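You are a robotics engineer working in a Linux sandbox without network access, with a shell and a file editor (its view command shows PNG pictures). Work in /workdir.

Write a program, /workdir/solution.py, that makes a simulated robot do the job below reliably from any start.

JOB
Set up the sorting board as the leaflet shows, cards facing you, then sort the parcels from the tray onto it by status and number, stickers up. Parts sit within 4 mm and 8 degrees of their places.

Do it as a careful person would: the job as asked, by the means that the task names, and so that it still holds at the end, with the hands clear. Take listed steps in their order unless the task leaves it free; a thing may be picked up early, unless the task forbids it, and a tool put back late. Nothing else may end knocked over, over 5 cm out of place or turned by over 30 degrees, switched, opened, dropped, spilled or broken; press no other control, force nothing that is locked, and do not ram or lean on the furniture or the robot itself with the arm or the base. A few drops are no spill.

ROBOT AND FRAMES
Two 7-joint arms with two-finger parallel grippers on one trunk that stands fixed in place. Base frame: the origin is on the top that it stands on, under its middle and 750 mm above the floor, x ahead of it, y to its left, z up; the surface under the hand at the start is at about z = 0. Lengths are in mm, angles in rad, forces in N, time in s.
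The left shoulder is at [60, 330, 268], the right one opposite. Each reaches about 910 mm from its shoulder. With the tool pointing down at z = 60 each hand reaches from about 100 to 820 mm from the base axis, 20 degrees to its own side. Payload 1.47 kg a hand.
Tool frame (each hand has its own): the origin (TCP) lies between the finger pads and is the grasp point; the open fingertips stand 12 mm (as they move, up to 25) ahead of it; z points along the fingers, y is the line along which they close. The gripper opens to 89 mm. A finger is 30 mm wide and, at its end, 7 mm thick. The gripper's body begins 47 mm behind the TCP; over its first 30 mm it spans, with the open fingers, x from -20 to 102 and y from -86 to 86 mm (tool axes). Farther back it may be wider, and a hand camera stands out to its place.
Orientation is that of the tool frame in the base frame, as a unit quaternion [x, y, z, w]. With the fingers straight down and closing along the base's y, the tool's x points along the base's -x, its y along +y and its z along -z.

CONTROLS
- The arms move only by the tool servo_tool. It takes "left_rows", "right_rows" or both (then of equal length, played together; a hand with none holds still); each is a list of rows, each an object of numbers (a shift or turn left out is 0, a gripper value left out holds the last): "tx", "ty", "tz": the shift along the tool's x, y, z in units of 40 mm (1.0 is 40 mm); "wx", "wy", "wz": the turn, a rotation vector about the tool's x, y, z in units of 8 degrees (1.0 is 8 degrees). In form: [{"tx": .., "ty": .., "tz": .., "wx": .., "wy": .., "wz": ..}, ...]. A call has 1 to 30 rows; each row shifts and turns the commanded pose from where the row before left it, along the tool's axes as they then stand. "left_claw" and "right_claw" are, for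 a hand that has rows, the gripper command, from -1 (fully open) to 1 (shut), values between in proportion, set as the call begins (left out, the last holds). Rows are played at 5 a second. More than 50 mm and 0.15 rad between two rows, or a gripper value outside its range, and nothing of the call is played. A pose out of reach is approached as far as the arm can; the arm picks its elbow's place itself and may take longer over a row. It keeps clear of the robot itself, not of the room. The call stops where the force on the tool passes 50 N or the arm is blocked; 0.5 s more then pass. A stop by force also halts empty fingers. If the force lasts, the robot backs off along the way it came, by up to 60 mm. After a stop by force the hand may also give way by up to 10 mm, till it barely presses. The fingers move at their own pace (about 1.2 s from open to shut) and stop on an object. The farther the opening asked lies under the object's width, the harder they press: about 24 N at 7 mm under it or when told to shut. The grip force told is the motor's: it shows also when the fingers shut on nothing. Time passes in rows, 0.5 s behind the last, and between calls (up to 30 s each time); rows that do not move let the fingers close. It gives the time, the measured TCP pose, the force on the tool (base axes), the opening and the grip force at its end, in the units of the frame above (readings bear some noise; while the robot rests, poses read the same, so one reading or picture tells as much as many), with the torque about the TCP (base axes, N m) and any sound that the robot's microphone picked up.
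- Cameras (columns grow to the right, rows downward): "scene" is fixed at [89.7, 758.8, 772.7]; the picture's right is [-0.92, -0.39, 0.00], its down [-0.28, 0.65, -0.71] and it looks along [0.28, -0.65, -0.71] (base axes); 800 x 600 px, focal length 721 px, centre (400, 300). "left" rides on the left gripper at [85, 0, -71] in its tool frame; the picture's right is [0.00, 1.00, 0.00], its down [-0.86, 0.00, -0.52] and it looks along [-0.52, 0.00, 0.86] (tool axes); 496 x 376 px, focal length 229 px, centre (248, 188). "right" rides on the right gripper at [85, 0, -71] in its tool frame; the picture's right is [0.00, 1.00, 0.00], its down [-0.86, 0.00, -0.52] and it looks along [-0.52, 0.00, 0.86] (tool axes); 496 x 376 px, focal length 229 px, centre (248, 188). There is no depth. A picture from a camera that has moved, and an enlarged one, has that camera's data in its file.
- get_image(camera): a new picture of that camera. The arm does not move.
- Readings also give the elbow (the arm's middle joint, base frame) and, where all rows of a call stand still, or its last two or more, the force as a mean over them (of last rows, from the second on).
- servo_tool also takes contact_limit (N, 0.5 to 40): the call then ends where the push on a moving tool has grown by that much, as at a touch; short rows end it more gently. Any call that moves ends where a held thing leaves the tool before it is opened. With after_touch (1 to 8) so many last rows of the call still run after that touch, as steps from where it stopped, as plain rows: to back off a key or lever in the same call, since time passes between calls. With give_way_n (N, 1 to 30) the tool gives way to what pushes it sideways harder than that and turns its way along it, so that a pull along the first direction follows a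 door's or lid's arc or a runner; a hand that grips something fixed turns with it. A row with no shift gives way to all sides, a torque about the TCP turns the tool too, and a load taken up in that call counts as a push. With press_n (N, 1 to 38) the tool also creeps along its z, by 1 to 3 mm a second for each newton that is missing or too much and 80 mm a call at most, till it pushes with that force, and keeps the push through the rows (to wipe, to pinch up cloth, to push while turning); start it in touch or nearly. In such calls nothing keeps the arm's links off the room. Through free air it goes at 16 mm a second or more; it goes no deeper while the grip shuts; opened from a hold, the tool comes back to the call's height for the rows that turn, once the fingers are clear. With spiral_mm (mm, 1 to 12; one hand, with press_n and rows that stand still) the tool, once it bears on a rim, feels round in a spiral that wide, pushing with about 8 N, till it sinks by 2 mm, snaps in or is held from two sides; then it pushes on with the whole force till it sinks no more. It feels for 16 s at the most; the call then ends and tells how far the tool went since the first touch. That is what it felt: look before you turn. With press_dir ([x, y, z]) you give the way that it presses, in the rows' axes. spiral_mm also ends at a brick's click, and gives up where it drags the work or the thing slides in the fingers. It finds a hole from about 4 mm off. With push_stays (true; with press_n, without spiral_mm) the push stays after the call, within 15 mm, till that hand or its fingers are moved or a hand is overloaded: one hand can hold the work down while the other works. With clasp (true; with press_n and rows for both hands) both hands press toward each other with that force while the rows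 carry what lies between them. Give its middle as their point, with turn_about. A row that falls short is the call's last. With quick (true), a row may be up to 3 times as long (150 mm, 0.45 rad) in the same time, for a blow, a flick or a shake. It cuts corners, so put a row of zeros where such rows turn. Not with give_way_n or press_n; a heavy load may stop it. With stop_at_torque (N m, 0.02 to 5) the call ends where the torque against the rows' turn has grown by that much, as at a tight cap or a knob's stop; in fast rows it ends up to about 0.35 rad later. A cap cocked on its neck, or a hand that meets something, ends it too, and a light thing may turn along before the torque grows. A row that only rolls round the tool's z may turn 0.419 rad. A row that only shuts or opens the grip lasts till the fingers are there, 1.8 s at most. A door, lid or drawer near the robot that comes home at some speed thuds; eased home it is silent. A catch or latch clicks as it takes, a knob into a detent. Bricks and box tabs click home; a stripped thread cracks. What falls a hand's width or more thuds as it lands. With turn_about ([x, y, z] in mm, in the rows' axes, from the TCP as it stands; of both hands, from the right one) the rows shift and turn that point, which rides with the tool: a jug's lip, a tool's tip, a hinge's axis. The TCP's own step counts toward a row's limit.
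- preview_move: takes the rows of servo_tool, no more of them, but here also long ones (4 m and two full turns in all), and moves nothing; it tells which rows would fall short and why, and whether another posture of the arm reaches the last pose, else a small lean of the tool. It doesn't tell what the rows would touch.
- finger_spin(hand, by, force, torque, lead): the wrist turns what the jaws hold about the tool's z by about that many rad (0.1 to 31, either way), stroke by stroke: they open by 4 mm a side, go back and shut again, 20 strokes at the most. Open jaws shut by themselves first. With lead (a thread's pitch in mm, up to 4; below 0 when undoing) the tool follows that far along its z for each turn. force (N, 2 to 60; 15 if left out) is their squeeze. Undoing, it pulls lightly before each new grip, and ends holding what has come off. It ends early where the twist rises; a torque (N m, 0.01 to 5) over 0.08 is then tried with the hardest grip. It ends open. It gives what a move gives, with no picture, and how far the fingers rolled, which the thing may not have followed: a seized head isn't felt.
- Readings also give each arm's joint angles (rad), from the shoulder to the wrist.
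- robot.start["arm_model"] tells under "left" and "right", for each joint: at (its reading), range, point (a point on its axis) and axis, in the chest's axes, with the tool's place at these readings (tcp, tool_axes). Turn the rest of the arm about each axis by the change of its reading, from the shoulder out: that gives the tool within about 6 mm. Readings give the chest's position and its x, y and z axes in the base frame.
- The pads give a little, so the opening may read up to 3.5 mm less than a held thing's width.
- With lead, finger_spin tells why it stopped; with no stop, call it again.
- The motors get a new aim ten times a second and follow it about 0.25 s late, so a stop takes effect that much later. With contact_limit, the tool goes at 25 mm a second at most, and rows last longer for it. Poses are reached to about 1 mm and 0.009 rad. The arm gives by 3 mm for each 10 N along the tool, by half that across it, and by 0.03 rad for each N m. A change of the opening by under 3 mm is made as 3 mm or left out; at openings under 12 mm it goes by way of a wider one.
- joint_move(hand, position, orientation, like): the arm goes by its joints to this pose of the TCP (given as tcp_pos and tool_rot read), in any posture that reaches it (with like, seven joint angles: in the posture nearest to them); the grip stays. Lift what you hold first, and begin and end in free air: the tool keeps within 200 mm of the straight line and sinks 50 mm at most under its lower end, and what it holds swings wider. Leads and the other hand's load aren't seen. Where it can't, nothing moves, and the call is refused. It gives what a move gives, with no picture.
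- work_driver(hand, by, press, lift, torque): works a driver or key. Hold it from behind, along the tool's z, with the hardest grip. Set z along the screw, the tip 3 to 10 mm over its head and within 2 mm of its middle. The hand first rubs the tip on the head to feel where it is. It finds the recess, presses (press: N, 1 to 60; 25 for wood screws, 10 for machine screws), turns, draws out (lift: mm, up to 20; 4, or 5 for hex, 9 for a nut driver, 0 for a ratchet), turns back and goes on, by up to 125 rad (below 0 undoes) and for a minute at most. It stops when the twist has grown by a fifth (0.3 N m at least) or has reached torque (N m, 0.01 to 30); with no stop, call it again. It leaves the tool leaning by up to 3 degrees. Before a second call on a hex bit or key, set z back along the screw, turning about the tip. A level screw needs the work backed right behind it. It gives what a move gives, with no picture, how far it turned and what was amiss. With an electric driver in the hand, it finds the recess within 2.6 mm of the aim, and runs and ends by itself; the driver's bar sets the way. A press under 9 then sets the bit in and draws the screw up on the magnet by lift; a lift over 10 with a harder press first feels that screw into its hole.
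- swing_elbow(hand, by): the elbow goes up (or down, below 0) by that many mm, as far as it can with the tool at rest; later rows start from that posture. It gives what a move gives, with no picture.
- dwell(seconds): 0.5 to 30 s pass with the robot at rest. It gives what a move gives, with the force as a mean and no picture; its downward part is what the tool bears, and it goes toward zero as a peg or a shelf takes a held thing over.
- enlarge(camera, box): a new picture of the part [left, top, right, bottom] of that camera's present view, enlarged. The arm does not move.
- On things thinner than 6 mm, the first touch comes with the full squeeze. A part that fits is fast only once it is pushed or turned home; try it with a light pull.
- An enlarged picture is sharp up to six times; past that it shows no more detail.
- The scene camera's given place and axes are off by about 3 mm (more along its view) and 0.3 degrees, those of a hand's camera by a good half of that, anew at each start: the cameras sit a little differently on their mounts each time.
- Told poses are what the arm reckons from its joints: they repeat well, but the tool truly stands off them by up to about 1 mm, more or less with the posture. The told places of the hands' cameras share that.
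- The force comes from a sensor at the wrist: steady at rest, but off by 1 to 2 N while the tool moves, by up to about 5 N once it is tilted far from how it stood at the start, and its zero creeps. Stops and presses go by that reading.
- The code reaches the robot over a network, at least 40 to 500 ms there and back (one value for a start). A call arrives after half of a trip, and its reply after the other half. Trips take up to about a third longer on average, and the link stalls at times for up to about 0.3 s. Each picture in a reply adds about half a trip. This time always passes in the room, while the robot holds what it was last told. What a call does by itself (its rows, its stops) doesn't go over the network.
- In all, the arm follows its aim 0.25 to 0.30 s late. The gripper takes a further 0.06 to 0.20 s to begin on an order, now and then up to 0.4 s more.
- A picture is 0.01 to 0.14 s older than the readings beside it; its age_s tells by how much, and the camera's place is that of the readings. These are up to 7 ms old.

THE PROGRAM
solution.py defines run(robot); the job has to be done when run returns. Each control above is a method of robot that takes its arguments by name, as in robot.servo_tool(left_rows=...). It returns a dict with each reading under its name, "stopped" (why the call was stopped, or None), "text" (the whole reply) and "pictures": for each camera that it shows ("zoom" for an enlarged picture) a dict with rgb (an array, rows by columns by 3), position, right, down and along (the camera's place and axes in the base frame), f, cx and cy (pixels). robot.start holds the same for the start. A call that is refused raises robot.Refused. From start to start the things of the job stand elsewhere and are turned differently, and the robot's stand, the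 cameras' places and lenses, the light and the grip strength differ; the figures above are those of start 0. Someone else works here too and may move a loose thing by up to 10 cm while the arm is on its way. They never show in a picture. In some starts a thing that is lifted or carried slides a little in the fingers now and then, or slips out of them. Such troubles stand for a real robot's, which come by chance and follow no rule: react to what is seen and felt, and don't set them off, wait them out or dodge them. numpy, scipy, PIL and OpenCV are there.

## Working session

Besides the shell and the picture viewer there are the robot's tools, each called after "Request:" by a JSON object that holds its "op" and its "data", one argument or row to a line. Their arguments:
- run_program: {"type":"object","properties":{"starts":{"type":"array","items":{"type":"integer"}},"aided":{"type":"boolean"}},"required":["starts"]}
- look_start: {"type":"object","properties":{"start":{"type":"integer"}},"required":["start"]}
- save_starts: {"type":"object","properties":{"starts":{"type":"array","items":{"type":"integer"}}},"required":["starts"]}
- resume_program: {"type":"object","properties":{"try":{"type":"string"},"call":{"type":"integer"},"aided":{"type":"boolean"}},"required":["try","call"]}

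Start 0 reads:
t: 0.0
left_tcp_pos: [458.1, 66.7, 249.8]
left_tool_rot: [0.0, 1.0, 0.002, -0.001]
left_force: [0.0, 0.0, 0.0]
left_wrist_torque: [0.0, 0.0, 0.0]
left_gripper_width: 88.9
left_finger_force: 0.2
left_joint angles: [0.503, 0.014, 0.082, 1.962, -0.003, 1.169, -2.553]
left_elbow: [107.1, 298.9, 560.0]
right_tcp_pos: [425.9, -330.7, 277.4]
right_tool_rot: [0.0, 1.0, -0.001, 0.0]
right_force: [0.0, 0.0, 0.0]
right_wrist_torque: [0.0, 0.0, 0.0]
right_gripper_width: 88.9
right_finger_force: 0.2
right_joint angles: [-1.59, -1.157, 0.981, 2.183, 0.885, 1.758, 2.314]
right_elbow: [109.1, -73.9, 413.1]
chest position: [0.1, -0.1, 268.0]
chest axes: [[1.0, 0.0, 0.0], [0.0, 1.0, 0.0], [0.0, 0.0, 1.0]]
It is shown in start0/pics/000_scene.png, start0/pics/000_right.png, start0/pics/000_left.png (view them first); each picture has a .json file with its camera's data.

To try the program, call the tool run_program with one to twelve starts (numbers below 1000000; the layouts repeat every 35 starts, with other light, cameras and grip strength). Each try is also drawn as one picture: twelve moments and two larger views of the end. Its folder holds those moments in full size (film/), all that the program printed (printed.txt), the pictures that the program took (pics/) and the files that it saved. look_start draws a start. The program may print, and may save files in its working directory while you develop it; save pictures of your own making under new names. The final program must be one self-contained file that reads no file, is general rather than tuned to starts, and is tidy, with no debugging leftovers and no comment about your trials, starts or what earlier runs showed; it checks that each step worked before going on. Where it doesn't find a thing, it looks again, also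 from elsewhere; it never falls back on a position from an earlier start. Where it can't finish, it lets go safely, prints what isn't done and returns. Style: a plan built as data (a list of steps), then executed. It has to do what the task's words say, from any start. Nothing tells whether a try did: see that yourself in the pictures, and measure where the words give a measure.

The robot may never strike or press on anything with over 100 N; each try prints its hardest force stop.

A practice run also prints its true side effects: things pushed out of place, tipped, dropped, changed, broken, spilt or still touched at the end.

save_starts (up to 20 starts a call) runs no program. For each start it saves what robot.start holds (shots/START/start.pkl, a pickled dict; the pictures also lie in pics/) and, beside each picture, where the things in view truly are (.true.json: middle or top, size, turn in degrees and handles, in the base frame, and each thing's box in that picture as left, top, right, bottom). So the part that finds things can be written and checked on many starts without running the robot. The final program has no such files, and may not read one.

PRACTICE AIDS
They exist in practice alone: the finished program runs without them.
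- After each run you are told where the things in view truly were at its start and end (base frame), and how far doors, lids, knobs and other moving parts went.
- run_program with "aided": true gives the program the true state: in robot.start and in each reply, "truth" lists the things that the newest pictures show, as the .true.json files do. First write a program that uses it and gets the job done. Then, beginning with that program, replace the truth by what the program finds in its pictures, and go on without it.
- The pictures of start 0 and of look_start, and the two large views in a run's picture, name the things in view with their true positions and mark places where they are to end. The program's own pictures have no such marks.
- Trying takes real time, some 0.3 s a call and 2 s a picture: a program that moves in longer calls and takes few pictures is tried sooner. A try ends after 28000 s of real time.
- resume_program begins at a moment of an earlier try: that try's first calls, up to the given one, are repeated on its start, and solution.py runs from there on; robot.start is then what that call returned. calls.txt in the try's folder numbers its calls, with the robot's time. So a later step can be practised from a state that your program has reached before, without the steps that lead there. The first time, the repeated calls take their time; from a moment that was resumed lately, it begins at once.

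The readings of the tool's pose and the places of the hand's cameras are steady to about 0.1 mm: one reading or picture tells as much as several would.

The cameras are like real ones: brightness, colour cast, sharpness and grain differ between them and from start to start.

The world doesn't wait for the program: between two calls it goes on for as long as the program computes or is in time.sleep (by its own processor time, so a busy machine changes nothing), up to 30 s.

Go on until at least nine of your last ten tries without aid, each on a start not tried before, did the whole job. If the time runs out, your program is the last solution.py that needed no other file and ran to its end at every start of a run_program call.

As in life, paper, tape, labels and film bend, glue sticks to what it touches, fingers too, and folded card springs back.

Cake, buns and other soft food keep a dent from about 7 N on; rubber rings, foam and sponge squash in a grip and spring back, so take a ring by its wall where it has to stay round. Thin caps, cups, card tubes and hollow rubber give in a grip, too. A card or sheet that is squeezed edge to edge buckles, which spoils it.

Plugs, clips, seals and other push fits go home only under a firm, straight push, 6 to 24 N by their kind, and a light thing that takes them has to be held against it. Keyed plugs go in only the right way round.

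```bash
cd /workdir; ls -laR . | head -60; cat start0/pics/*.json; nproc; free -g; python3 -c "import cv2, numpy, scipy, PIL, sys; print(cv2.__version__, numpy.__version__, scipy.__version__, PIL.__version__, sys.version)"; pip list 2>/dev/null
```

```text
.:
total 16
drwxr-xr-x  4 agent agent 4096 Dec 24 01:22 .
drwxr-xr-x 22 root  root  4096 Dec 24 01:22 ..
drwxr-xr-x  2 agent agent 4096 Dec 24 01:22 pics
drwxr-xr-x  3 agent agent 4096 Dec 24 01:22 start0

./pics:
total 8
drwxr-xr-x 2 agent agent 4096 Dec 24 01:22 .
drwxr-xr-x 4 agent agent 4096 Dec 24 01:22 ..

./start0:
total 12
drwxr-xr-x 3 agent agent 4096 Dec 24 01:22 .
drwxr-xr-x 4 agent agent 4096 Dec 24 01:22 ..
drwxr-xr-x 2 agent agent 4096 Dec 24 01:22 pics

./start0/pics:
total 1412
drwxr-xr-x 2 agent agent   4096 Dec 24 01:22 .
drwxr-xr-x 3 agent agent   4096 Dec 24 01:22 ..
-rw-r--r-- 1 agent agent    190 Jan  1  1970 000_left.json
-rw-r--r-- 1 agent agent 290006 Jan  1  1970 000_left.png
-rw-r--r-- 1 agent agent    194 Jan  1  1970 000_right.json
-rw-r--r-- 1 agent agent 297986 Jan  1  1970 000_right.png
-rw-r--r-- 1 agent agent    195 Jan  1  1970 000_scene.json
-rw-r--r-- 1 agent agent 832645 Jan  1  1970 000_scene.png
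{"position": [373.7, 66.4, 320.1], "right": [0.0019, 1.0, 0.0026], "down": [0.8573, -0.003, 0.5147], "along": [0.5147, 0.0012, -0.8573], "f": 229.3, "cx": 248.0, "cy": 188.0, "age_s": 0.093}{"position": [340.3, -330.3, 348.0], "right": [0.0023, 1.0, -0.0021], "down": [0.8568, -0.0009, 0.5157], "along": [0.5157, -0.003, -0.8568], "f": 229.3, "cx": 248.0, "cy": 188.0, "age_s": 0.082}{"position": [89.7, 758.8, 772.7], "right": [-0.9192, -0.3939, 0.0], "down": [-0.2787, 0.6504, -0.7066], "along": [0.2783, -0.6494, -0.7077], "f": 721.3, "cx": 400.0, "cy": 300.0, "age_s": 0.087}2
               total        used        free      shared  buff/cache   available
Mem:               3           0           3           0           0           3
Swap:              0           0           0
4.12.0 2.3.5 1.16.1 12.3.0 3.13.15 (main, Aug  5 2026, 12:25:43) [GCC 15.3.0]
```

View /workdir/start0/pics/000_scene.png

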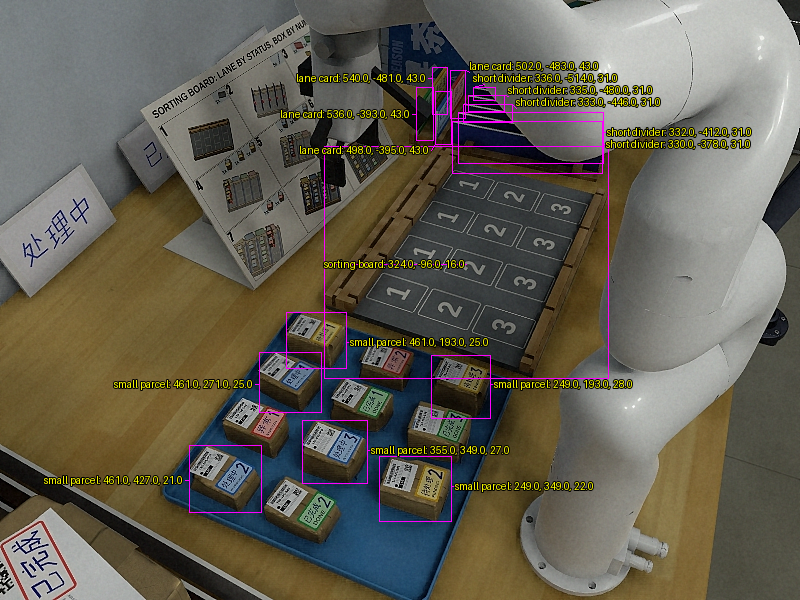

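View /workdir/start0/pics/000_right.png

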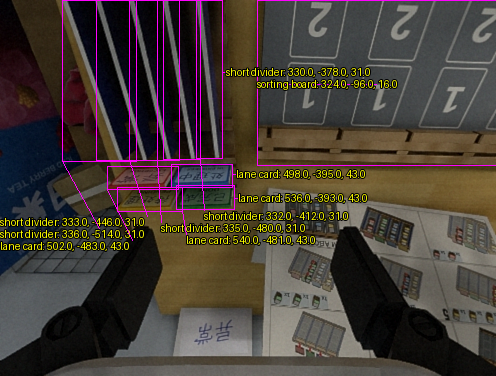

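View /workdir/start0/pics/000_left.png

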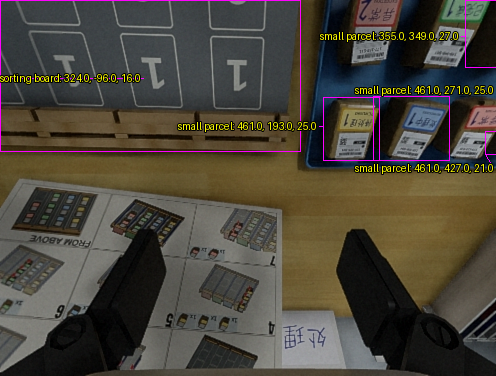

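Request:
{"op": "save_starts", "data": {
  "starts": [0,1,2,3,4,5,6,7,8,9,10,11,12,13,14,15,16,17,18,19]
}}

```text
shots/0: start.pkl, pics/000_scene.true.json, pics/000_right.true.json, pics/000_left.true.json
shots/1: start.pkl, pics/000_scene.true.json, pics/000_right.true.json, pics/000_left.true.json
shots/2: start.pkl, pics/000_scene.true.json, pics/000_right.true.json, pics/000_left.true.json
shots/3: start.pkl, pics/000_scene.true.json, pics/000_right.true.json, pics/000_left.true.json
shots/4: start.pkl, pics/000_scene.true.json, pics/000_right.true.json, pics/000_left.true.json
shots/5: start.pkl, pics/000_scene.true.json, pics/000_right.true.json, pics/000_left.true.json
shots/6: start.pkl, pics/000_scene.true.json, pics/000_right.true.json, pics/000_left.true.json
shots/7: start.pkl, pics/000_scene.true.json, pics/000_right.true.json, pics/000_left.true.json
shots/8: start.pkl, pics/000_scene.true.json, pics/000_right.true.json, pics/000_left.true.json
shots/9: start.pkl, pics/000_scene.true.json, pics/000_right.true.json, pics/000_left.true.json
shots/10: start.pkl, pics/000_scene.true.json, pics/000_right.true.json, pics/000_left.true.json
shots/11: start.pkl, pics/000_scene.true.json, pics/000_right.true.json, pics/000_left.true.json
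shots/12: start.pkl, pics/000_scene.true.json, pics/000_right.true.json, pics/000_left.true.json
shots/13: start.pkl, pics/000_scene.true.json, pics/000_right.true.json, pics/000_left.true.json
shots/14: start.pkl, pics/000_scene.true.json, pics/000_right.true.json, pics/000_left.true.json
shots/15: start.pkl, pics/000_scene.true.json, pics/000_right.true.json, pics/000_left.true.json
shots/16: start.pkl, pics/000_scene.true.json, pics/000_right.true.json, pics/000_left.true.json
shots/17: start.pkl, pics/000_scene.true.json, pics/000_right.true.json, pics/000_left.true.json
shots/18: start.pkl, pics/000_scene.true.json, pics/000_right.true.json, pics/000_left.true.json
shots/19: start.pkl, pics/000_scene.true.json, pics/000_right.true.json, pics/000_left.true.json
```

Request:
{"op": "look_start", "data": {
  "start": 1
}}

```text
t: 0.0
left_tcp_pos: [355.4, 163.4, 331.9]
left_tool_rot: [0.0, 1.0, 0.0, 0.0]
left_force: [0.0, 0.0, 0.0]
left_wrist_torque: [0.0, 0.0, 0.0]
left_gripper_width: 88.8
left_finger_force: 0.1
left_joint angles: [1.094, -0.538, -0.438, 2.187, -0.22, 1.45, -2.403]
left_elbow: [30.0, 436.9, 543.9]
right_tcp_pos: [451.6, -100.0, 282.9]
right_tool_rot: [-0.001, 1.0, 0.0, 0.0]
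right_force: [0.0, 0.0, 0.0]
right_wrist_torque: [0.0, 0.0, 0.0]
right_gripper_width: 88.8
right_finger_force: 0.0
right_joint angles: [0.531, -0.08, 0.0, 1.972, 0.0, 1.25, -2.613]
right_elbow: [84.8, -315.1, 563.9]
chest position: [0.2, -0.1, 268.1]
chest axes: [[1.0, 0.0, 0.0], [0.0, 1.0, 0.0], [0.0, 0.0, 1.0]]
pictures: runs/002_start1/pics/000_scene.png, runs/002_start1/pics/000_right.png, runs/002_start1/pics/000_left.png
```

```bash
cd /workdir; ls -R shots/0; python3 -c "
import json,pickle
for c in ['scene','right','left']:
    d=json.load(open(f'shots/0/pics/000_{c}.true.json'))
    print(c, type(d))
    if isinstance(d,dict):
        for k,v in d.items():
            if isinstance(v,list):
                print(k)
                for x in v: print('   ',x)
            else: print(k,v)
    else:
        for x in d: print('  ',x)
s=pickle.load(open('shots/0/start.pkl','rb'))
for k,v in s.items():
    if k!='pictures': print(k,':',v)
print({k:{a:(b.shape if hasattr(b,'shape') and b.ndim>1 else b) for a,b in v.items()} for k,v in s['pictures'].items()})
"
```

```text
shots/0:
pics
start.pkl

shots/0/pics:
000_left.json
000_left.png
000_left.true.json
000_right.json
000_right.png
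000_right.true.json
000_scene.json
000_scene.png
000_scene.true.json
scene <class 'dict'>
time_s 0.0
things
    {'name': 'sorting board', 'centre': [324.0, -96.0, 16.0], 'size': [430.0, 320.0, 32.0], 'yaw': -91.0, 'tilt': 0, 'foot_top_z': [0.0, 32.0], 'box': [324, 146, 608, 378]}
    {'name': 'short divider', 'centre': [330.0, -378.0, 31.0], 'size': [5.0, 278.0, 45.0], 'yaw': -88.0, 'tilt': 0, 'foot_top_z': [8.0, 53.0], 'box': [452, 121, 602, 173]}
    {'name': 'short divider', 'centre': [332.0, -412.0, 31.0], 'size': [5.0, 278.0, 45.0], 'yaw': -88.0, 'tilt': 0, 'foot_top_z': [8.0, 53.0], 'box': [458, 112, 603, 163]}
    {'name': 'short divider', 'centre': [333.0, -446.0, 31.0], 'size': [5.0, 278.0, 45.0], 'yaw': -88.0, 'tilt': 0, 'foot_top_z': [8.0, 53.0], 'box': [463, 104, 512, 122]}
    {'name': 'short divider', 'centre': [335.0, -480.0, 31.0], 'size': [5.0, 278.0, 45.0], 'yaw': -88.0, 'tilt': 0, 'foot_top_z': [8.0, 53.0], 'box': [468, 95, 504, 111]}
    {'name': 'short divider', 'centre': [336.0, -514.0, 31.0], 'size': [5.0, 278.0, 45.0], 'yaw': -88.0, 'tilt': 0, 'foot_top_z': [8.0, 53.0], 'box': [473, 87, 495, 100]}
    {'name': 'lane card', 'centre': [540.0, -481.0, 43.0], 'size': [80.0, 5.0, 70.0], 'yaw': -88.0, 'tilt': 0, 'foot_top_z': [8.0, 78.0], 'box': [432, 67, 447, 114]}
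    {'name': 'lane card', 'centre': [498.0, -395.0, 43.0], 'size': [80.0, 5.0, 70.0], 'yaw': -88.0, 'tilt': 0, 'foot_top_z': [8.0, 78.0], 'box': [435, 91, 451, 144]}
    {'name': 'lane card', 'centre': [536.0, -393.0, 43.0], 'size': [80.0, 5.0, 70.0], 'yaw': -88.0, 'tilt': 0, 'foot_top_z': [8.0, 78.0], 'box': [416, 87, 433, 140]}
    {'name': 'lane card', 'centre': [502.0, -483.0, 43.0], 'size': [80.0, 5.0, 70.0], 'yaw': -88.0, 'tilt': 0, 'foot_top_z': [8.0, 78.0], 'box': [450, 70, 465, 118]}
    {'name': 'small parcel', 'centre': [461.0, 193.0, 25.0], 'size': [50.0, 70.0, 43.0], 'yaw': -91.0, 'tilt': 0, 'foot_top_z': [4.0, 47.0], 'box': [286, 312, 346, 368]}
    {'name': 'small parcel', 'centre': [249.0, 349.0, 22.0], 'size': [53.0, 74.0, 36.0], 'yaw': -86.0, 'tilt': 0, 'foot_top_z': [4.0, 40.0], 'box': [379, 456, 451, 521]}
    {'name': 'small parcel', 'centre': [249.0, 193.0, 28.0], 'size': [49.0, 67.0, 48.0], 'yaw': -91.0, 'tilt': 0, 'foot_top_z': [4.0, 52.0], 'box': [431, 355, 490, 418]}
    {'name': 'small parcel', 'centre': [461.0, 271.0, 25.0], 'size': [52.0, 71.0, 41.0], 'yaw': -94.0, 'tilt': 0, 'foot_top_z': [4.0, 45.0], 'box': [259, 352, 321, 412]}
    {'name': 'small parcel', 'centre': [461.0, 427.0, 21.0], 'size': [48.0, 75.0, 34.0], 'yaw': -93.0, 'tilt': 0, 'foot_top_z': [4.0, 38.0], 'box': [189, 445, 261, 512]}
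    {'name': 'small parcel', 'centre': [355.0, 349.0, 27.0], 'size': [51.0, 68.0, 46.0], 'yaw': -88.0, 'tilt': 0, 'foot_top_z': [4.0, 50.0], 'box': [302, 420, 367, 483]}
right <class 'dict'>
time_s 0.0
things
    {'name': 'sorting board', 'centre': [324.0, -96.0, 16.0], 'size': [430.0, 320.0, 32.0], 'yaw': -91.0, 'tilt': 0, 'foot_top_z': [0.0, 32.0], 'box': [257, 0, 496, 165]}
    {'name': 'short divider', 'centre': [330.0, -378.0, 31.0], 'size': [5.0, 278.0, 45.0], 'yaw': -88.0, 'tilt': 0, 'foot_top_z': [8.0, 53.0], 'box': [196, 0, 222, 158]}
    {'name': 'short divider', 'centre': [332.0, -412.0, 31.0], 'size': [5.0, 278.0, 45.0], 'yaw': -88.0, 'tilt': 0, 'foot_top_z': [8.0, 53.0], 'box': [163, 0, 200, 159]}
    {'name': 'short divider', 'centre': [333.0, -446.0, 31.0], 'size': [5.0, 278.0, 45.0], 'yaw': -88.0, 'tilt': 0, 'foot_top_z': [8.0, 53.0], 'box': [129, 0, 179, 160]}
    {'name': 'short divider', 'centre': [335.0, -480.0, 31.0], 'size': [5.0, 278.0, 45.0], 'yaw': -88.0, 'tilt': 0, 'foot_top_z': [8.0, 53.0], 'box': [96, 0, 157, 160]}
    {'name': 'short divider', 'centre': [336.0, -514.0, 31.0], 'size': [5.0, 278.0, 45.0], 'yaw': -88.0, 'tilt': 0, 'foot_top_z': [8.0, 53.0], 'box': [62, 0, 136, 161]}
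    {'name': 'lane card', 'centre': [540.0, -481.0, 43.0], 'size': [80.0, 5.0, 70.0], 'yaw': -88.0, 'tilt': 0, 'foot_top_z': [8.0, 78.0], 'box': [117, 187, 182, 211]}
    {'name': 'lane card', 'centre': [498.0, -395.0, 43.0], 'size': [80.0, 5.0, 70.0], 'yaw': -88.0, 'tilt': 0, 'foot_top_z': [8.0, 78.0], 'box': [171, 164, 232, 187]}
    {'name': 'lane card', 'centre': [536.0, -393.0, 43.0], 'size': [80.0, 5.0, 70.0], 'yaw': -88.0, 'tilt': 0, 'foot_top_z': [8.0, 78.0], 'box': [176, 185, 234, 209]}
    {'name': 'lane card', 'centre': [502.0, -483.0, 43.0], 'size': [80.0, 5.0, 70.0], 'yaw': -88.0, 'tilt': 0, 'foot_top_z': [8.0, 78.0], 'box': [107, 166, 178, 189]}
    {'name': 'small parcel', 'centre': [461.0, 193.0, 25.0], 'size': [50.0, 70.0, 43.0], 'yaw': -91.0, 'tilt': 0, 'foot_top_z': [4.0, 47.0]}
    {'name': 'small parcel', 'centre': [249.0, 349.0, 22.0], 'size': [53.0, 74.0, 36.0], 'yaw': -86.0, 'tilt': 0, 'foot_top_z': [4.0, 40.0]}
    {'name': 'small parcel', 'centre': [249.0, 193.0, 28.0], 'size': [49.0, 67.0, 48.0], 'yaw': -91.0, 'tilt': 0, 'foot_top_z': [4.0, 52.0]}
    {'name': 'small parcel', 'centre': [461.0, 271.0, 25.0], 'size': [52.0, 71.0, 41.0], 'yaw': -94.0, 'tilt': 0, 'foot_top_z': [4.0, 45.0]}
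    {'name': 'small parcel', 'centre': [461.0, 427.0, 21.0], 'size': [48.0, 75.0, 34.0], 'yaw': -93.0, 'tilt': 0, 'foot_top_z': [4.0, 38.0]}
    {'name': 'small parcel', 'centre': [355.0, 349.0, 27.0], 'size': [51.0, 68.0, 46.0], 'yaw': -88.0, 'tilt': 0, 'foot_top_z': [4.0, 50.0]}
left <class 'dict'>
time_s 0.0
things
    {'name': 'sorting board', 'centre': [324.0, -96.0, 16.0], 'size': [430.0, 320.0, 32.0], 'yaw': -91.0, 'tilt': 0, 'foot_top_z': [0.0, 32.0], 'box': [0, 0, 300, 151]}
    {'name': 'short divider', 'centre': [330.0, -378.0, 31.0], 'size': [5.0, 278.0, 45.0], 'yaw': -88.0, 'tilt': 0, 'foot_top_z': [8.0, 53.0]}
    {'name': 'short divider', 'centre': [332.0, -412.0, 31.0], 'size': [5.0, 278.0, 45.0], 'yaw': -88.0, 'tilt': 0, 'foot_top_z': [8.0, 53.0]}
    {'name': 'short divider', 'centre': [333.0, -446.0, 31.0], 'size': [5.0, 278.0, 45.0], 'yaw': -88.0, 'tilt': 0, 'foot_top_z': [8.0, 53.0]}
    {'name': 'short divider', 'centre': [335.0, -480.0, 31.0], 'size': [5.0, 278.0, 45.0], 'yaw': -88.0, 'tilt': 0, 'foot_top_z': [8.0, 53.0]}
    {'name': 'short divider', 'centre': [336.0, -514.0, 31.0], 'size': [5.0, 278.0, 45.0], 'yaw': -88.0, 'tilt': 0, 'foot_top_z': [8.0, 53.0]}
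    {'name': 'lane card', 'centre': [540.0, -481.0, 43.0], 'size': [80.0, 5.0, 70.0], 'yaw': -88.0, 'tilt': 0, 'foot_top_z': [8.0, 78.0]}
    {'name': 'lane card', 'centre': [498.0, -395.0, 43.0], 'size': [80.0, 5.0, 70.0], 'yaw': -88.0, 'tilt': 0, 'foot_top_z': [8.0, 78.0]}
    {'name': 'lane card', 'centre': [536.0, -393.0, 43.0], 'size': [80.0, 5.0, 70.0], 'yaw': -88.0, 'tilt': 0, 'foot_top_z': [8.0, 78.0]}
    {'name': 'lane card', 'centre': [502.0, -483.0, 43.0], 'size': [80.0, 5.0, 70.0], 'yaw': -88.0, 'tilt': 0, 'foot_top_z': [8.0, 78.0]}
    {'name': 'small parcel', 'centre': [461.0, 193.0, 25.0], 'size': [50.0, 70.0, 43.0], 'yaw': -91.0, 'tilt': 0, 'foot_top_z': [4.0, 47.0], 'box': [323, 97, 379, 160]}
    {'name': 'small parcel', 'centre': [249.0, 349.0, 22.0], 'size': [53.0, 74.0, 36.0], 'yaw': -86.0, 'tilt': 0, 'foot_top_z': [4.0, 40.0]}
    {'name': 'small parcel', 'centre': [249.0, 193.0, 28.0], 'size': [49.0, 67.0, 48.0], 'yaw': -91.0, 'tilt': 0, 'foot_top_z': [4.0, 52.0]}
    {'name': 'small parcel', 'centre': [461.0, 271.0, 25.0], 'size': [52.0, 71.0, 41.0], 'yaw': -94.0, 'tilt': 0, 'foot_top_z': [4.0, 45.0], 'box': [373, 96, 449, 160]}
    {'name': 'small parcel', 'centre': [461.0, 427.0, 21.0], 'size': [48.0, 75.0, 34.0], 'yaw': -93.0, 'tilt': 0, 'foot_top_z': [4.0, 38.0], 'box': [485, 131, 496, 154]}
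    {'name': 'small parcel', 'centre': [355.0, 349.0, 27.0], 'size': [51.0, 68.0, 46.0], 'yaw': -88.0, 'tilt': 0, 'foot_top_z': [4.0, 50.0], 'box': [465, 0, 496, 67]}
stopped : None
text : t: 0.0
left_tcp_pos: [458.1, 66.7, 249.8]
left_tool_rot: [0.0, 1.0, 0.002, -0.001]
left_force: [0.0, 0.0, 0.0]
left_wrist_torque: [0.0, 0.0, 0.0]
left_gripper_width: 88.9
left_finger_force: 0.2
left_joint angles: [0.503, 0.014, 0.082, 1.962, -0.003, 1.169, -2.553]
left_elbow: [107.1, 298.9, 560.0]
right_tcp_pos: [425.9, -330.7, 277.4]
right_tool_rot: [0.0, 1.0, -0.001, 0.0]
right_force: [0.0, 0.0, 0.0]
right_wrist_torque: [0.0, 0.0, 0.0]
right_gripper_width: 88.9
right_finger_force: 0.2
right_joint angles: [-1.59, -1.157, 0.981, 2.183, 0.885, 1.758, 2.314]
right_elbow: [109.1, -73.9, 413.1]
chest position: [0.1, -0.1, 268.0]
chest axes: [[1.0, 0.0, 0.0], [0.0, 1.0, 0.0], [0.0, 0.0, 1.0]]
t : 0.0
left_tcp_pos : [458.1, 66.7, 249.8]
left_tool_rot : [0.0, 1.0, 0.002, -0.001]
left_force : [0.0, 0.0, 0.0]
left_wrist_torque : [0.0, 0.0, 0.0]
left_gripper_width : 88.9
left_finger_force : 0.2
left_joint angles : [0.503, 0.014, 0.082, 1.962, -0.003, 1.169, -2.553]
left_elbow : [107.1, 298.9, 560.0]
right_tcp_pos : [425.9, -330.7, 277.4]
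right_tool_rot : [0.0, 1.0, -0.001, 0.0]
right_force : [0.0, 0.0, 0.0]
right_wrist_torque : [0.0, 0.0, 0.0]
right_gripper_width : 88.9
right_finger_force : 0.2
right_joint angles : [-1.59, -1.157, 0.981, 2.183, 0.885, 1.758, 2.314]
right_elbow : [109.1, -73.9, 413.1]
chest position : [0.1, -0.1, 268.0]
chest axes : [[1.0, 0.0, 0.0], [0.0, 1.0, 0.0], [0.0, 0.0, 1.0]]
arm_model : {'left': {'at': [0.50283, 0.01379, 0.0829, 1.9614, -0.00314, 1.16955, -2.55411], 'range': [[-3.05433, 3.05433], [-2.02458, 2.05949], [-3.05433, 3.05433], [-0.05236, 3.15905], [-3.05433, 3.05433], [-1.65806, 3.10669], [-3.05433, 3.05433]], 'point': [[60.0, 330.0, 0.0], [60.0, 330.0, 0.0], [63.5, 328.1, 293.0], [107.3, 299.0, 292.3], [395.1, 108.1, 228.8], [395.1, 108.1, 228.8], [458.2, 66.3, 131.6]], 'axis': [[0.0, 0.0, -1.0], [0.4819, 0.8762, 0.0], [-0.012, 0.0066, -0.9999], [0.5527, 0.8334, -0.0011], [-0.7659, 0.5085, 0.3934], [0.5538, 0.8327, 0.0018], [0.0015, -0.0032, 1.0]], 'slides': [False, False, False, False, False, False, False], 'tcp': [458.0, 66.8, -18.2], 'tool_axes': [[-1.0, -0.0007, 0.0015], [-0.0007, 1.0, 0.0032], [-0.0015, 0.0032, -1.0]]}, 'right': {'at': [-1.58999, -1.15733, 0.98035, 2.18358, 0.88436, 1.75702, 2.31483], 'range': [[-3.05433, 3.05433], [-2.02458, 2.05949], [-3.05433, 3.05433], [-0.05236, 3.15905], [-3.05433, 3.05433], [-1.65806, 3.10669], [-3.05433, 3.05433]], 'point': [[60.0, -330.0, 0.0], [60.0, -330.0, 0.0], [65.1, -61.7, 117.7], [108.5, -74.3, 144.5], [374.5, -274.4, 256.4], [374.5, -274.4, 256.4], [426.0, -330.4, 159.5]], 'axis': [[0.0, 0.0, 1.0], [0.9998, -0.0192, 0.0], [0.0176, 0.9156, 0.4017], [0.563, 0.323, -0.7607], [0.6658, -0.7225, 0.186], [0.7355, 0.6775, -0.0012], [-0.0003, -0.0014, -1.0]], 'slides': [False, False, False, False, False, False, False], 'tcp':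 [425.9, -330.7, 9.7], 'tool_axes': [[-1.0, -0.0002, 0.0003], [-0.0002, 1.0, -0.0014], [-0.0003, -0.0014, -1.0]]}}
{'scene': {'position': array([ 89.7, 758.8, 772.7]), 'right': array([-0.9192, -0.3939,  0.    ]), 'down': array([-0.2787,  0.6504, -0.7066]), 'along': array([ 0.2783, -0.6494, -0.7077]), 'f': 721.3, 'cx': 400.0, 'cy': 300.0, 'age_s': 0.087, 'rgb': (600, 800, 3)}, 'right': {'position': array([ 340.3, -330.3,  348. ]), 'right': array([ 0.0023,  1.    , -0.0021]), 'down': array([ 0.8568, -0.0009,  0.5157]), 'along': array([ 0.5157, -0.003 , -0.8568]), 'f': 229.3, 'cx': 248.0, 'cy': 188.0, 'age_s': 0.082, 'rgb': (376, 496, 3)}, 'left': {'position': array([373.7,  66.4, 320.1]), 'right': array([0.0019, 1.    , 0.0026]), 'down': array([ 0.8573, -0.003 ,  0.5147]), 'along': array([ 0.5147,  0.0012, -0.8573]), 'f': 229.3, 'cx': 248.0, 'cy': 188.0, 'age_s': 0.093, 'rgb': (376, 496, 3)}}
```

View /workdir/runs/002_start1/pics/000_scene.png

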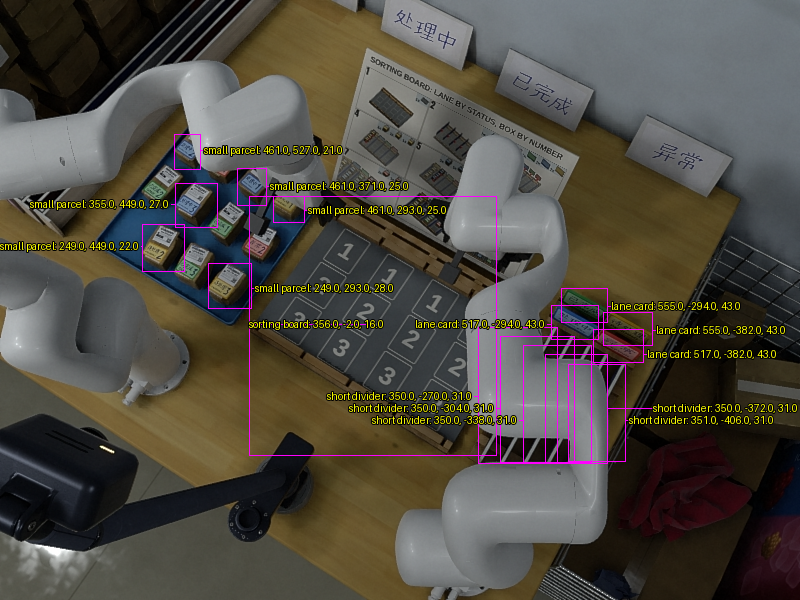

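```bash
cd /workdir; mkdir -p dev; cat > dev/mont.py <<'E'
import pickle,sys,numpy as np,cv2,json
def load(i): return pickle.load(open(f'shots/{i}/start.pkl','rb'))
for g in range(0,20,6):
    ims=[]
    for i in range(g,g+6):
        if i>=20: ims.append(np.zeros((480,640,3),np.uint8)); continue
        s=load(i); im=cv2.resize(s['pictures']['scene']['rgb'],(640,480),interpolation=cv2.INTER_AREA)
        cv2.putText(im,str(i),(5,25),0,1,(255,255,0),2); ims.append(im)
    m=np.vstack([np.hstack(ims[:3]),np.hstack(ims[3:])])
    cv2.imwrite(f'dev/m{g}.png',m[...,::-1])
for i in range(20):
    s=load(i); T=json.load(open(f'shots/{i}/pics/000_scene.true.json'))['things']
    print(i,'cam',s['pictures']['scene']['position'],s['pictures']['scene']['f'],s['pictures']['scene']['rgb'].shape,s['pictures']['left']['f'],s['pictures']['right']['f'],s['left_tcp_pos'],s['right_tcp_pos'],s['chest position'])
    for n in sorted(set(t['name'] for t in T)):
        print('    ',n,[(*[int(x) for x in t['centre']],int(t['yaw'])) for t in T if t['name']==n])
E
python3 dev/mont.py
```

```text
0 cam [ 89.7 758.8 772.7] 721.3 (600, 800, 3) 229.3 229.3 [458.1, 66.7, 249.8] [425.9, -330.7, 277.4] [0.1, -0.1, 268.0]
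     lane card [(540, -481, 43, -88), (498, -395, 43, -88), (536, -393, 43, -88), (502, -483, 43, -88)]
     short divider [(330, -378, 31, -88), (332, -412, 31, -88), (333, -446, 31, -88), (335, -480, 31, -88), (336, -514, 31, -88)]
     small parcel [(461, 193, 25, -91), (249, 349, 22, -86), (249, 193, 28, -91), (461, 271, 25, -94), (461, 427, 21, -93), (355, 349, 27, -88)]
     sorting board [(324, -96, 16, -91)]
1 cam [ -67.4 -269.  1474.7] 824.2 (600, 800, 3) 229.3 229.3 [355.4, 163.4, 331.9] [451.6, -100.0, 282.9] [0.2, -0.1, 268.1]
     lane card [(555, -382, 43, -90), (517, -294, 43, -90), (555, -294, 43, -90), (517, -382, 43, -90)]
     short divider [(350, -270, 31, -90), (350, -304, 31, -90), (350, -338, 31, -90), (350, -372, 31, -90), (351, -406, 31, -90)]
     small parcel [(461, 293, 25, -91), (249, 449, 22, -86), (249, 293, 28, -91), (461, 371, 25, -94), (461, 527, 21, -93), (355, 449, 27, -88)]
     sorting board [(356, -2, 16, -91)]
2 cam [  26.1   76.1 1153.7] 707.5 (600, 800, 3) 229.3 229.3 [462.8, 217.2, 259.7] [430.8, -171.0, 253.2] [0.0, 0.1, 268.0]
     lane card [(522, -379, 43, -88), (480, -293, 43, -88), (518, -292, 43, -88), (484, -381, 43, -88)]
     short divider [(313, -275, 31, -88), (314, -309, 31, -88), (315, -343, 31, -88), (316, -377, 31, -88), (318, -411, 31, -88)]
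     small parcel [(461, 293, 25, -91), (249, 449, 22, -86), (249, 293, 28, -91), (468, 365, 25, 85), (461, 527, 21, -93), (355, 449, 27, -88)]
     sorting board [(276, -1, 16, -93)]
3 cam [  39.4  125.5 1166.7] 739.6 (600, 800, 3) 229.3 229.3 [455.3, 242.2, 251.6] [449.0, -112.4, 280.3] [-0.1, 0.0, 267.9]
     lane card [(547, -367, 43, -88), (505, -281, 43, -88), (543, -279, 43, -88), (509, -368, 43, -88)]
     short divider [(337, -264, 31, -88), (339, -298, 31, -88), (340, -332, 31, -88), (342, -365, 31, -88), (343, -399, 31, -88)]
     small parcel [(461, 293, 25, -91), (249, 449, 22, -86), (249, 293, 28, -91), (461, 371, 25, -94), (461, 527, 21, -93), (355, 449, 27, -88)]
     sorting board [(317, 1, 16, -89)]
4 cam [ -24.6 -765.9  673.6] 752.6 (600, 800, 3) 229.3 229.3 [354.4, 166.7, 330.2] [384.2, -73.4, 283.8] [-0.2, 0.0, 267.8]
     lane card [(532, -373, 43, -89), (492, -286, 43, -89), (530, -285, 43, -89), (494, -374, 43, -89)]
     short divider [(325, -265, 31, -89), (326, -299, 31, -89), (326, -333, 31, -89), (327, -367, 31, -89), (328, -401, 31, -89)]
     small parcel [(461, 293, 25, -91), (249, 449, 22, -86), (249, 293, 28, -91), (461, 371, 25, -94), (461, 527, 21, -93), (355, 449, 27, -88)]
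     sorting board [(360, 11, 16, -90)]
5 cam [ 170.2 -744.7  775.3] 701.7 (600, 800, 3) 229.3 229.3 [383.2, 259.4, 347.5] [374.5, -114.5, 323.1] [0.1, 0.1, 268.1]
     lane card [(528, -389, 43, -93), (495, -299, 43, -93), (533, -301, 43, -93), (490, -387, 43, -93)]
     short divider [(329, -267, 31, -93), (328, -301, 31, -93), (326, -335, 31, -93), (324, -369, 31, -93), (322, -403, 31, -93)]
     small parcel [(461, 293, 25, -91), (249, 449, 22, -86), (249, 293, 28, -91), (461, 371, 25, -94), (461, 527, 21, -93), (355, 449, 27, -88)]
     sorting board [(370, 7, 16, -86)]
6 cam [ 195.5 -786.8  677.3] 596.4 (600, 800, 3) 229.3 229.3 [411.1, 212.8, 302.1] [372.4, -122.1, 302.8] [-0.1, -0.1, 268.0]
     lane card [(542, -371, 43, -85), (497, -287, 43, -85), (535, -284, 43, -85), (504, -374, 43, -85)]
     short divider [(329, -276, 31, -85), (332, -310, 31, -85), (334, -344, 31, -85), (337, -377, 31, -85), (340, -411, 31, -85)]
     small parcel [(461, 293, 25, -91), (249, 449, 22, -86), (249, 293, 28, -91), (656, 406, 21, -22), (461, 527, 21, -93), (355, 449, 27, -88)]
     sorting board [(310, 28, 16, 1)]
7 cam [  16.9 -960.1  669.8] 595.2 (600, 800, 3) 229.3 229.3 [491.8, 5.6, 281.3] [390.2, -469.6, 337.5] [0.0, 0.1, 268.1]
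     lane card [(476, -574, 43, -87), (432, -489, 43, -87), (470, -486, 43, -87), (438, -577, 43, -87)]
     short divider [(264, -475, 31, -87), (266, -509, 31, -87), (268, -543, 31, -87), (270, -577, 31, -87), (272, -611, 31, -87)]
     small parcel [(461, 93, 25, -91), (249, 93, 28, -91), (461, 171, 25, -94), (461, 327, 21, -93), (355, 249, 27, -88), (355, 171, 24, -91)]
     sorting board [(336, -187, 16, -90)]
8 cam [  26.4 -750.8  713.4] 707.0 (600, 800, 3) 229.3 229.3 [352.3, 171.3, 333.3] [445.7, -124.6, 260.9] [-0.2, 0.0, 267.8]
     lane card [(531, -381, 43, -87), (489, -294, 43, -87), (527, -293, 43, -87), (493, -382, 43, -87)]
     short divider [(321, -278, 31, -87), (322, -312, 31, -87), (324, -346, 31, -87), (326, -380, 31, -87), (327, -414, 31, -87)]
     small parcel [(461, 293, 25, -91), (249, 449, 22, -86), (249, 293, 28, -91), (461, 371, 25, -94), (461, 527, 21, -93), (355, 449, 27, -88)]
     sorting board [(348, 8, 16, -88)]
9 cam [-122.6  104.3 1500.8] 824.2 (600, 800, 3) 229.3 229.3 [349.2, 177.9, 341.4] [369.7, -128.9, 311.2] [-0.2, -0.0, 268.0]
     lane card [(555, -381, 43, -88), (514, -295, 43, -88), (552, -293, 43, -88), (518, -383, 43, -88)]
     short divider [(346, -277, 31, -88), (348, -311, 31, -88), (349, -345, 31, -88), (350, -379, 31, -88), (352, -413, 31, -88)]
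     small parcel [(461, 293, 25, -91), (249, 449, 22, -86), (249, 293, 28, -91), (461, 371, 25, -94), (461, 527, 21, -93), (355, 449, 27, -88)]
     sorting board [(360, 0, 16, -90)]
10 cam [-232.4   31.7 1449.8] 824.2 (600, 800, 3) 229.3 229.3 [359.8, 291.9, 318.9] [380.2, -94.4, 301.4] [-0.1, -0.0, 267.8]
     lane card [(537, -338, 43, -92), (503, -249, 43, -92), (541, -250, 43, -92), (499, -337, 43, -92)]
     short divider [(337, -218, 31, -92), (336, -252, 31, -92), (334, -286, 31, -92), (333, -320, 31, -92), (332, -354, 31, -92)]
     small parcel [(461, 343, 25, -91), (249, 499, 22, -86), (249, 343, 28, -91), (461, 421, 25, -94), (461, 577, 21, -93), (355, 499, 27, -88)]
     sorting board [(349, 52, 16, -90)]
11 cam [-58.7 846.1 714.2] 800.5 (600, 800, 3) 229.3 229.3 [413.3, 208.3, 253.3] [444.6, -125.4, 259.1] [0.1, -0.0, 268.0]
     lane card [(534, -363, 43, -85), (488, -278, 43, -85), (526, -275, 43, -85), (496, -366, 43, -85)]
     short divider [(320, -268, 31, -85), (323, -302, 31, -85), (326, -336, 31, -85), (328, -370, 31, -85), (331, -403, 31, -85)]
     small parcel [(461, 293, 25, -91), (249, 449, 22, -86), (249, 293, 28, -91), (461, 371, 25, -94), (461, 527, 21, -93), (355, 449, 27, -88)]
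     sorting board [(285, -5, 16, 2)]
12 cam [  64.2 -843.9  551.5] 666.9 (600, 800, 3) 229.3 229.3 [404.2, 226.7, 325.4] [446.3, -123.0, 241.9] [0.0, 0.0, 267.9]
     lane card [(522, -388, 43, -89), (482, -300, 43, -89), (520, -300, 43, -89), (484, -388, 43, -89)]
     short divider [(315, -279, 31, -89), (316, -313, 31, -89), (316, -347, 31, -89), (317, -381, 31, -89), (317, -415, 31, -89)]
     small parcel [(461, 293, 25, -91), (249, 449, 22, -86), (249, 293, 28, -91), (476, 374, 25, -80), (461, 527, 21, -93), (355, 449, 27, -88)]
     sorting board [(371, 2, 16, -91)]
13 cam [ -84.4  248.3 1093.8] 741.7 (600, 800, 3) 229.3 229.3 [370.8, 276.9, 320.0] [384.6, -70.9, 318.6] [-0.0, -0.1, 268.2]
     lane card [(518, -309, 43, -87), (476, -223, 43, -87), (514, -222, 43, -87), (480, -311, 43, -87)]
     short divider [(308, -207, 31, -87), (310, -241, 31, -87), (311, -275, 31, -87), (313, -309, 31, -87), (315, -343, 31, -87)]
     small parcel [(461, 343, 25, -91), (249, 499, 22, -86), (249, 343, 28, -91), (461, 421, 25, -94), (461, 577, 21, -93), (355, 499, 27, -88)]
     sorting board [(321, 57, 16, -90)]
14 cam [  65.5  -28.3 1159.2] 692.0 (600, 800, 3) 229.3 229.3 [541.4, 31.8, 277.8] [218.3, -698.0, 298.8] [0.0, -0.1, 268.0]
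     lane card [(485, -570, 43, -91), (448, -482, 43, -91), (486, -482, 43, -91), (447, -570, 43, -91)]
     short divider [(282, -456, 31, -91), (281, -490, 31, -91), (281, -524, 31, -91), (280, -558, 31, -91), (280, -592, 31, -91)]
     small parcel [(461, 93, 25, -91), (249, 249, 22, -86), (249, 93, 28, -91), (564, 221, 21, -151), (461, 327, 21, -93), (355, 249, 27, -88)]
     sorting board [(326, -186, 16, -91)]
15 cam [ -55.9 -330.4 1450.5] 824.2 (600, 800, 3) 229.3 229.3 [456.9, 71.2, 258.6] [386.2, -254.8, 304.6] [-0.1, -0.2, 267.8]
     lane card [(506, -472, 43, -89), (466, -385, 43, -89), (504, -384, 43, -89), (468, -472, 43, -89)]
     short divider [(299, -364, 31, -89), (299, -398, 31, -89), (300, -432, 31, -89), (301, -466, 31, -89), (302, -500, 31, -89)]
     small parcel [(461, 193, 25, -91), (249, 349, 22, -86), (249, 193, 28, -91), (461, 271, 25, -94), (461, 427, 21, -93), (355, 349, 27, -88)]
     sorting board [(369, -94, 16, -90)]
16 cam [ -43.9   23.2 1133.4] 718.9 (600, 800, 3) 229.3 229.3 [382.3, 261.1, 324.2] [431.3, -169.3, 287.9] [0.1, 0.1, 268.0]
     lane card [(546, -366, 43, -88), (506, -280, 43, -88), (544, -278, 43, -88), (508, -368, 43, -88)]
     short divider [(338, -260, 31, -88), (339, -294, 31, -88), (340, -328, 31, -88), (341, -362, 31, -88), (342, -396, 31, -88)]
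     small parcel [(461, 293, 25, -91), (249, 449, 22, -86), (249, 293, 28, -91), (461, 371, 25, -94), (461, 527, 21, -93), (355, 449, 27, -88)]
     sorting board [(350, 5, 16, -90)]
17 cam [-103.2    1.7 1119.5] 781.0 (600, 800, 3) 229.3 229.3 [381.8, 261.7, 315.3] [449.8, -110.2, 245.4] [0.0, -0.1, 267.9]
     lane card [(525, -337, 43, -93), (492, -247, 43, -93), (530, -249, 43, -93), (487, -335, 43, -93)]
     short divider [(326, -214, 31, -93), (325, -248, 31, -93), (323, -282, 31, -93), (321, -316, 31, -93), (319, -350, 31, -93)]
     small parcel [(461, 343, 25, -91), (249, 499, 22, -86), (249, 343, 28, -91), (461, 421, 25, -94), (461, 577, 21, -93), (355, 499, 27, -88)]
     sorting board [(358, 59, 16, -92)]
18 cam [ -32.2  -97.6 1121.2] 694.6 (600, 800, 3) 229.3 229.3 [379.7, 96.0, 306.0] [423.7, -269.4, 352.5] [0.0, 0.0, 268.0]
     lane card [(495, -479, 43, -88), (455, -392, 43, -88), (493, -391, 43, -88), (457, -480, 43, -88)]
     short divider [(287, -373, 31, -88), (288, -407, 31, -88), (289, -441, 31, -88), (290, -475, 31, -88), (291, -509, 31, -88)]
     small parcel [(461, 193, 25, -91), (249, 349, 22, -86), (249, 193, 28, -91), (461, 271, 25, -94), (461, 427, 21, -93), (355, 349, 27, -88)]
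     sorting board [(374, -98, 16, -92)]
19 cam [  46.6  -59.3 1145.6] 687.2 (600, 800, 3) 229.3 229.3 [527.3, 83.6, 350.5] [388.7, -251.4, 322.9] [0.1, 0.0, 268.1]
     lane card [(488, -478, 43, -87), (446, -392, 43, -87), (484, -390, 43, -87), (450, -480, 43, -87)]
     short divider [(278, -376, 31, -87), (280, -409, 31, -87), (281, -443, 31, -87), (283, -477, 31, -87), (284, -511, 31, -87)]
     small parcel [(461, 193, 25, -91), (249, 349, 22, -86), (249, 193, 28, -91), (461, 271, 25, -94), (461, 427, 21, -93), (355, 349, 27, -88)]
     sorting board [(319, -91, 16, -93)]
```

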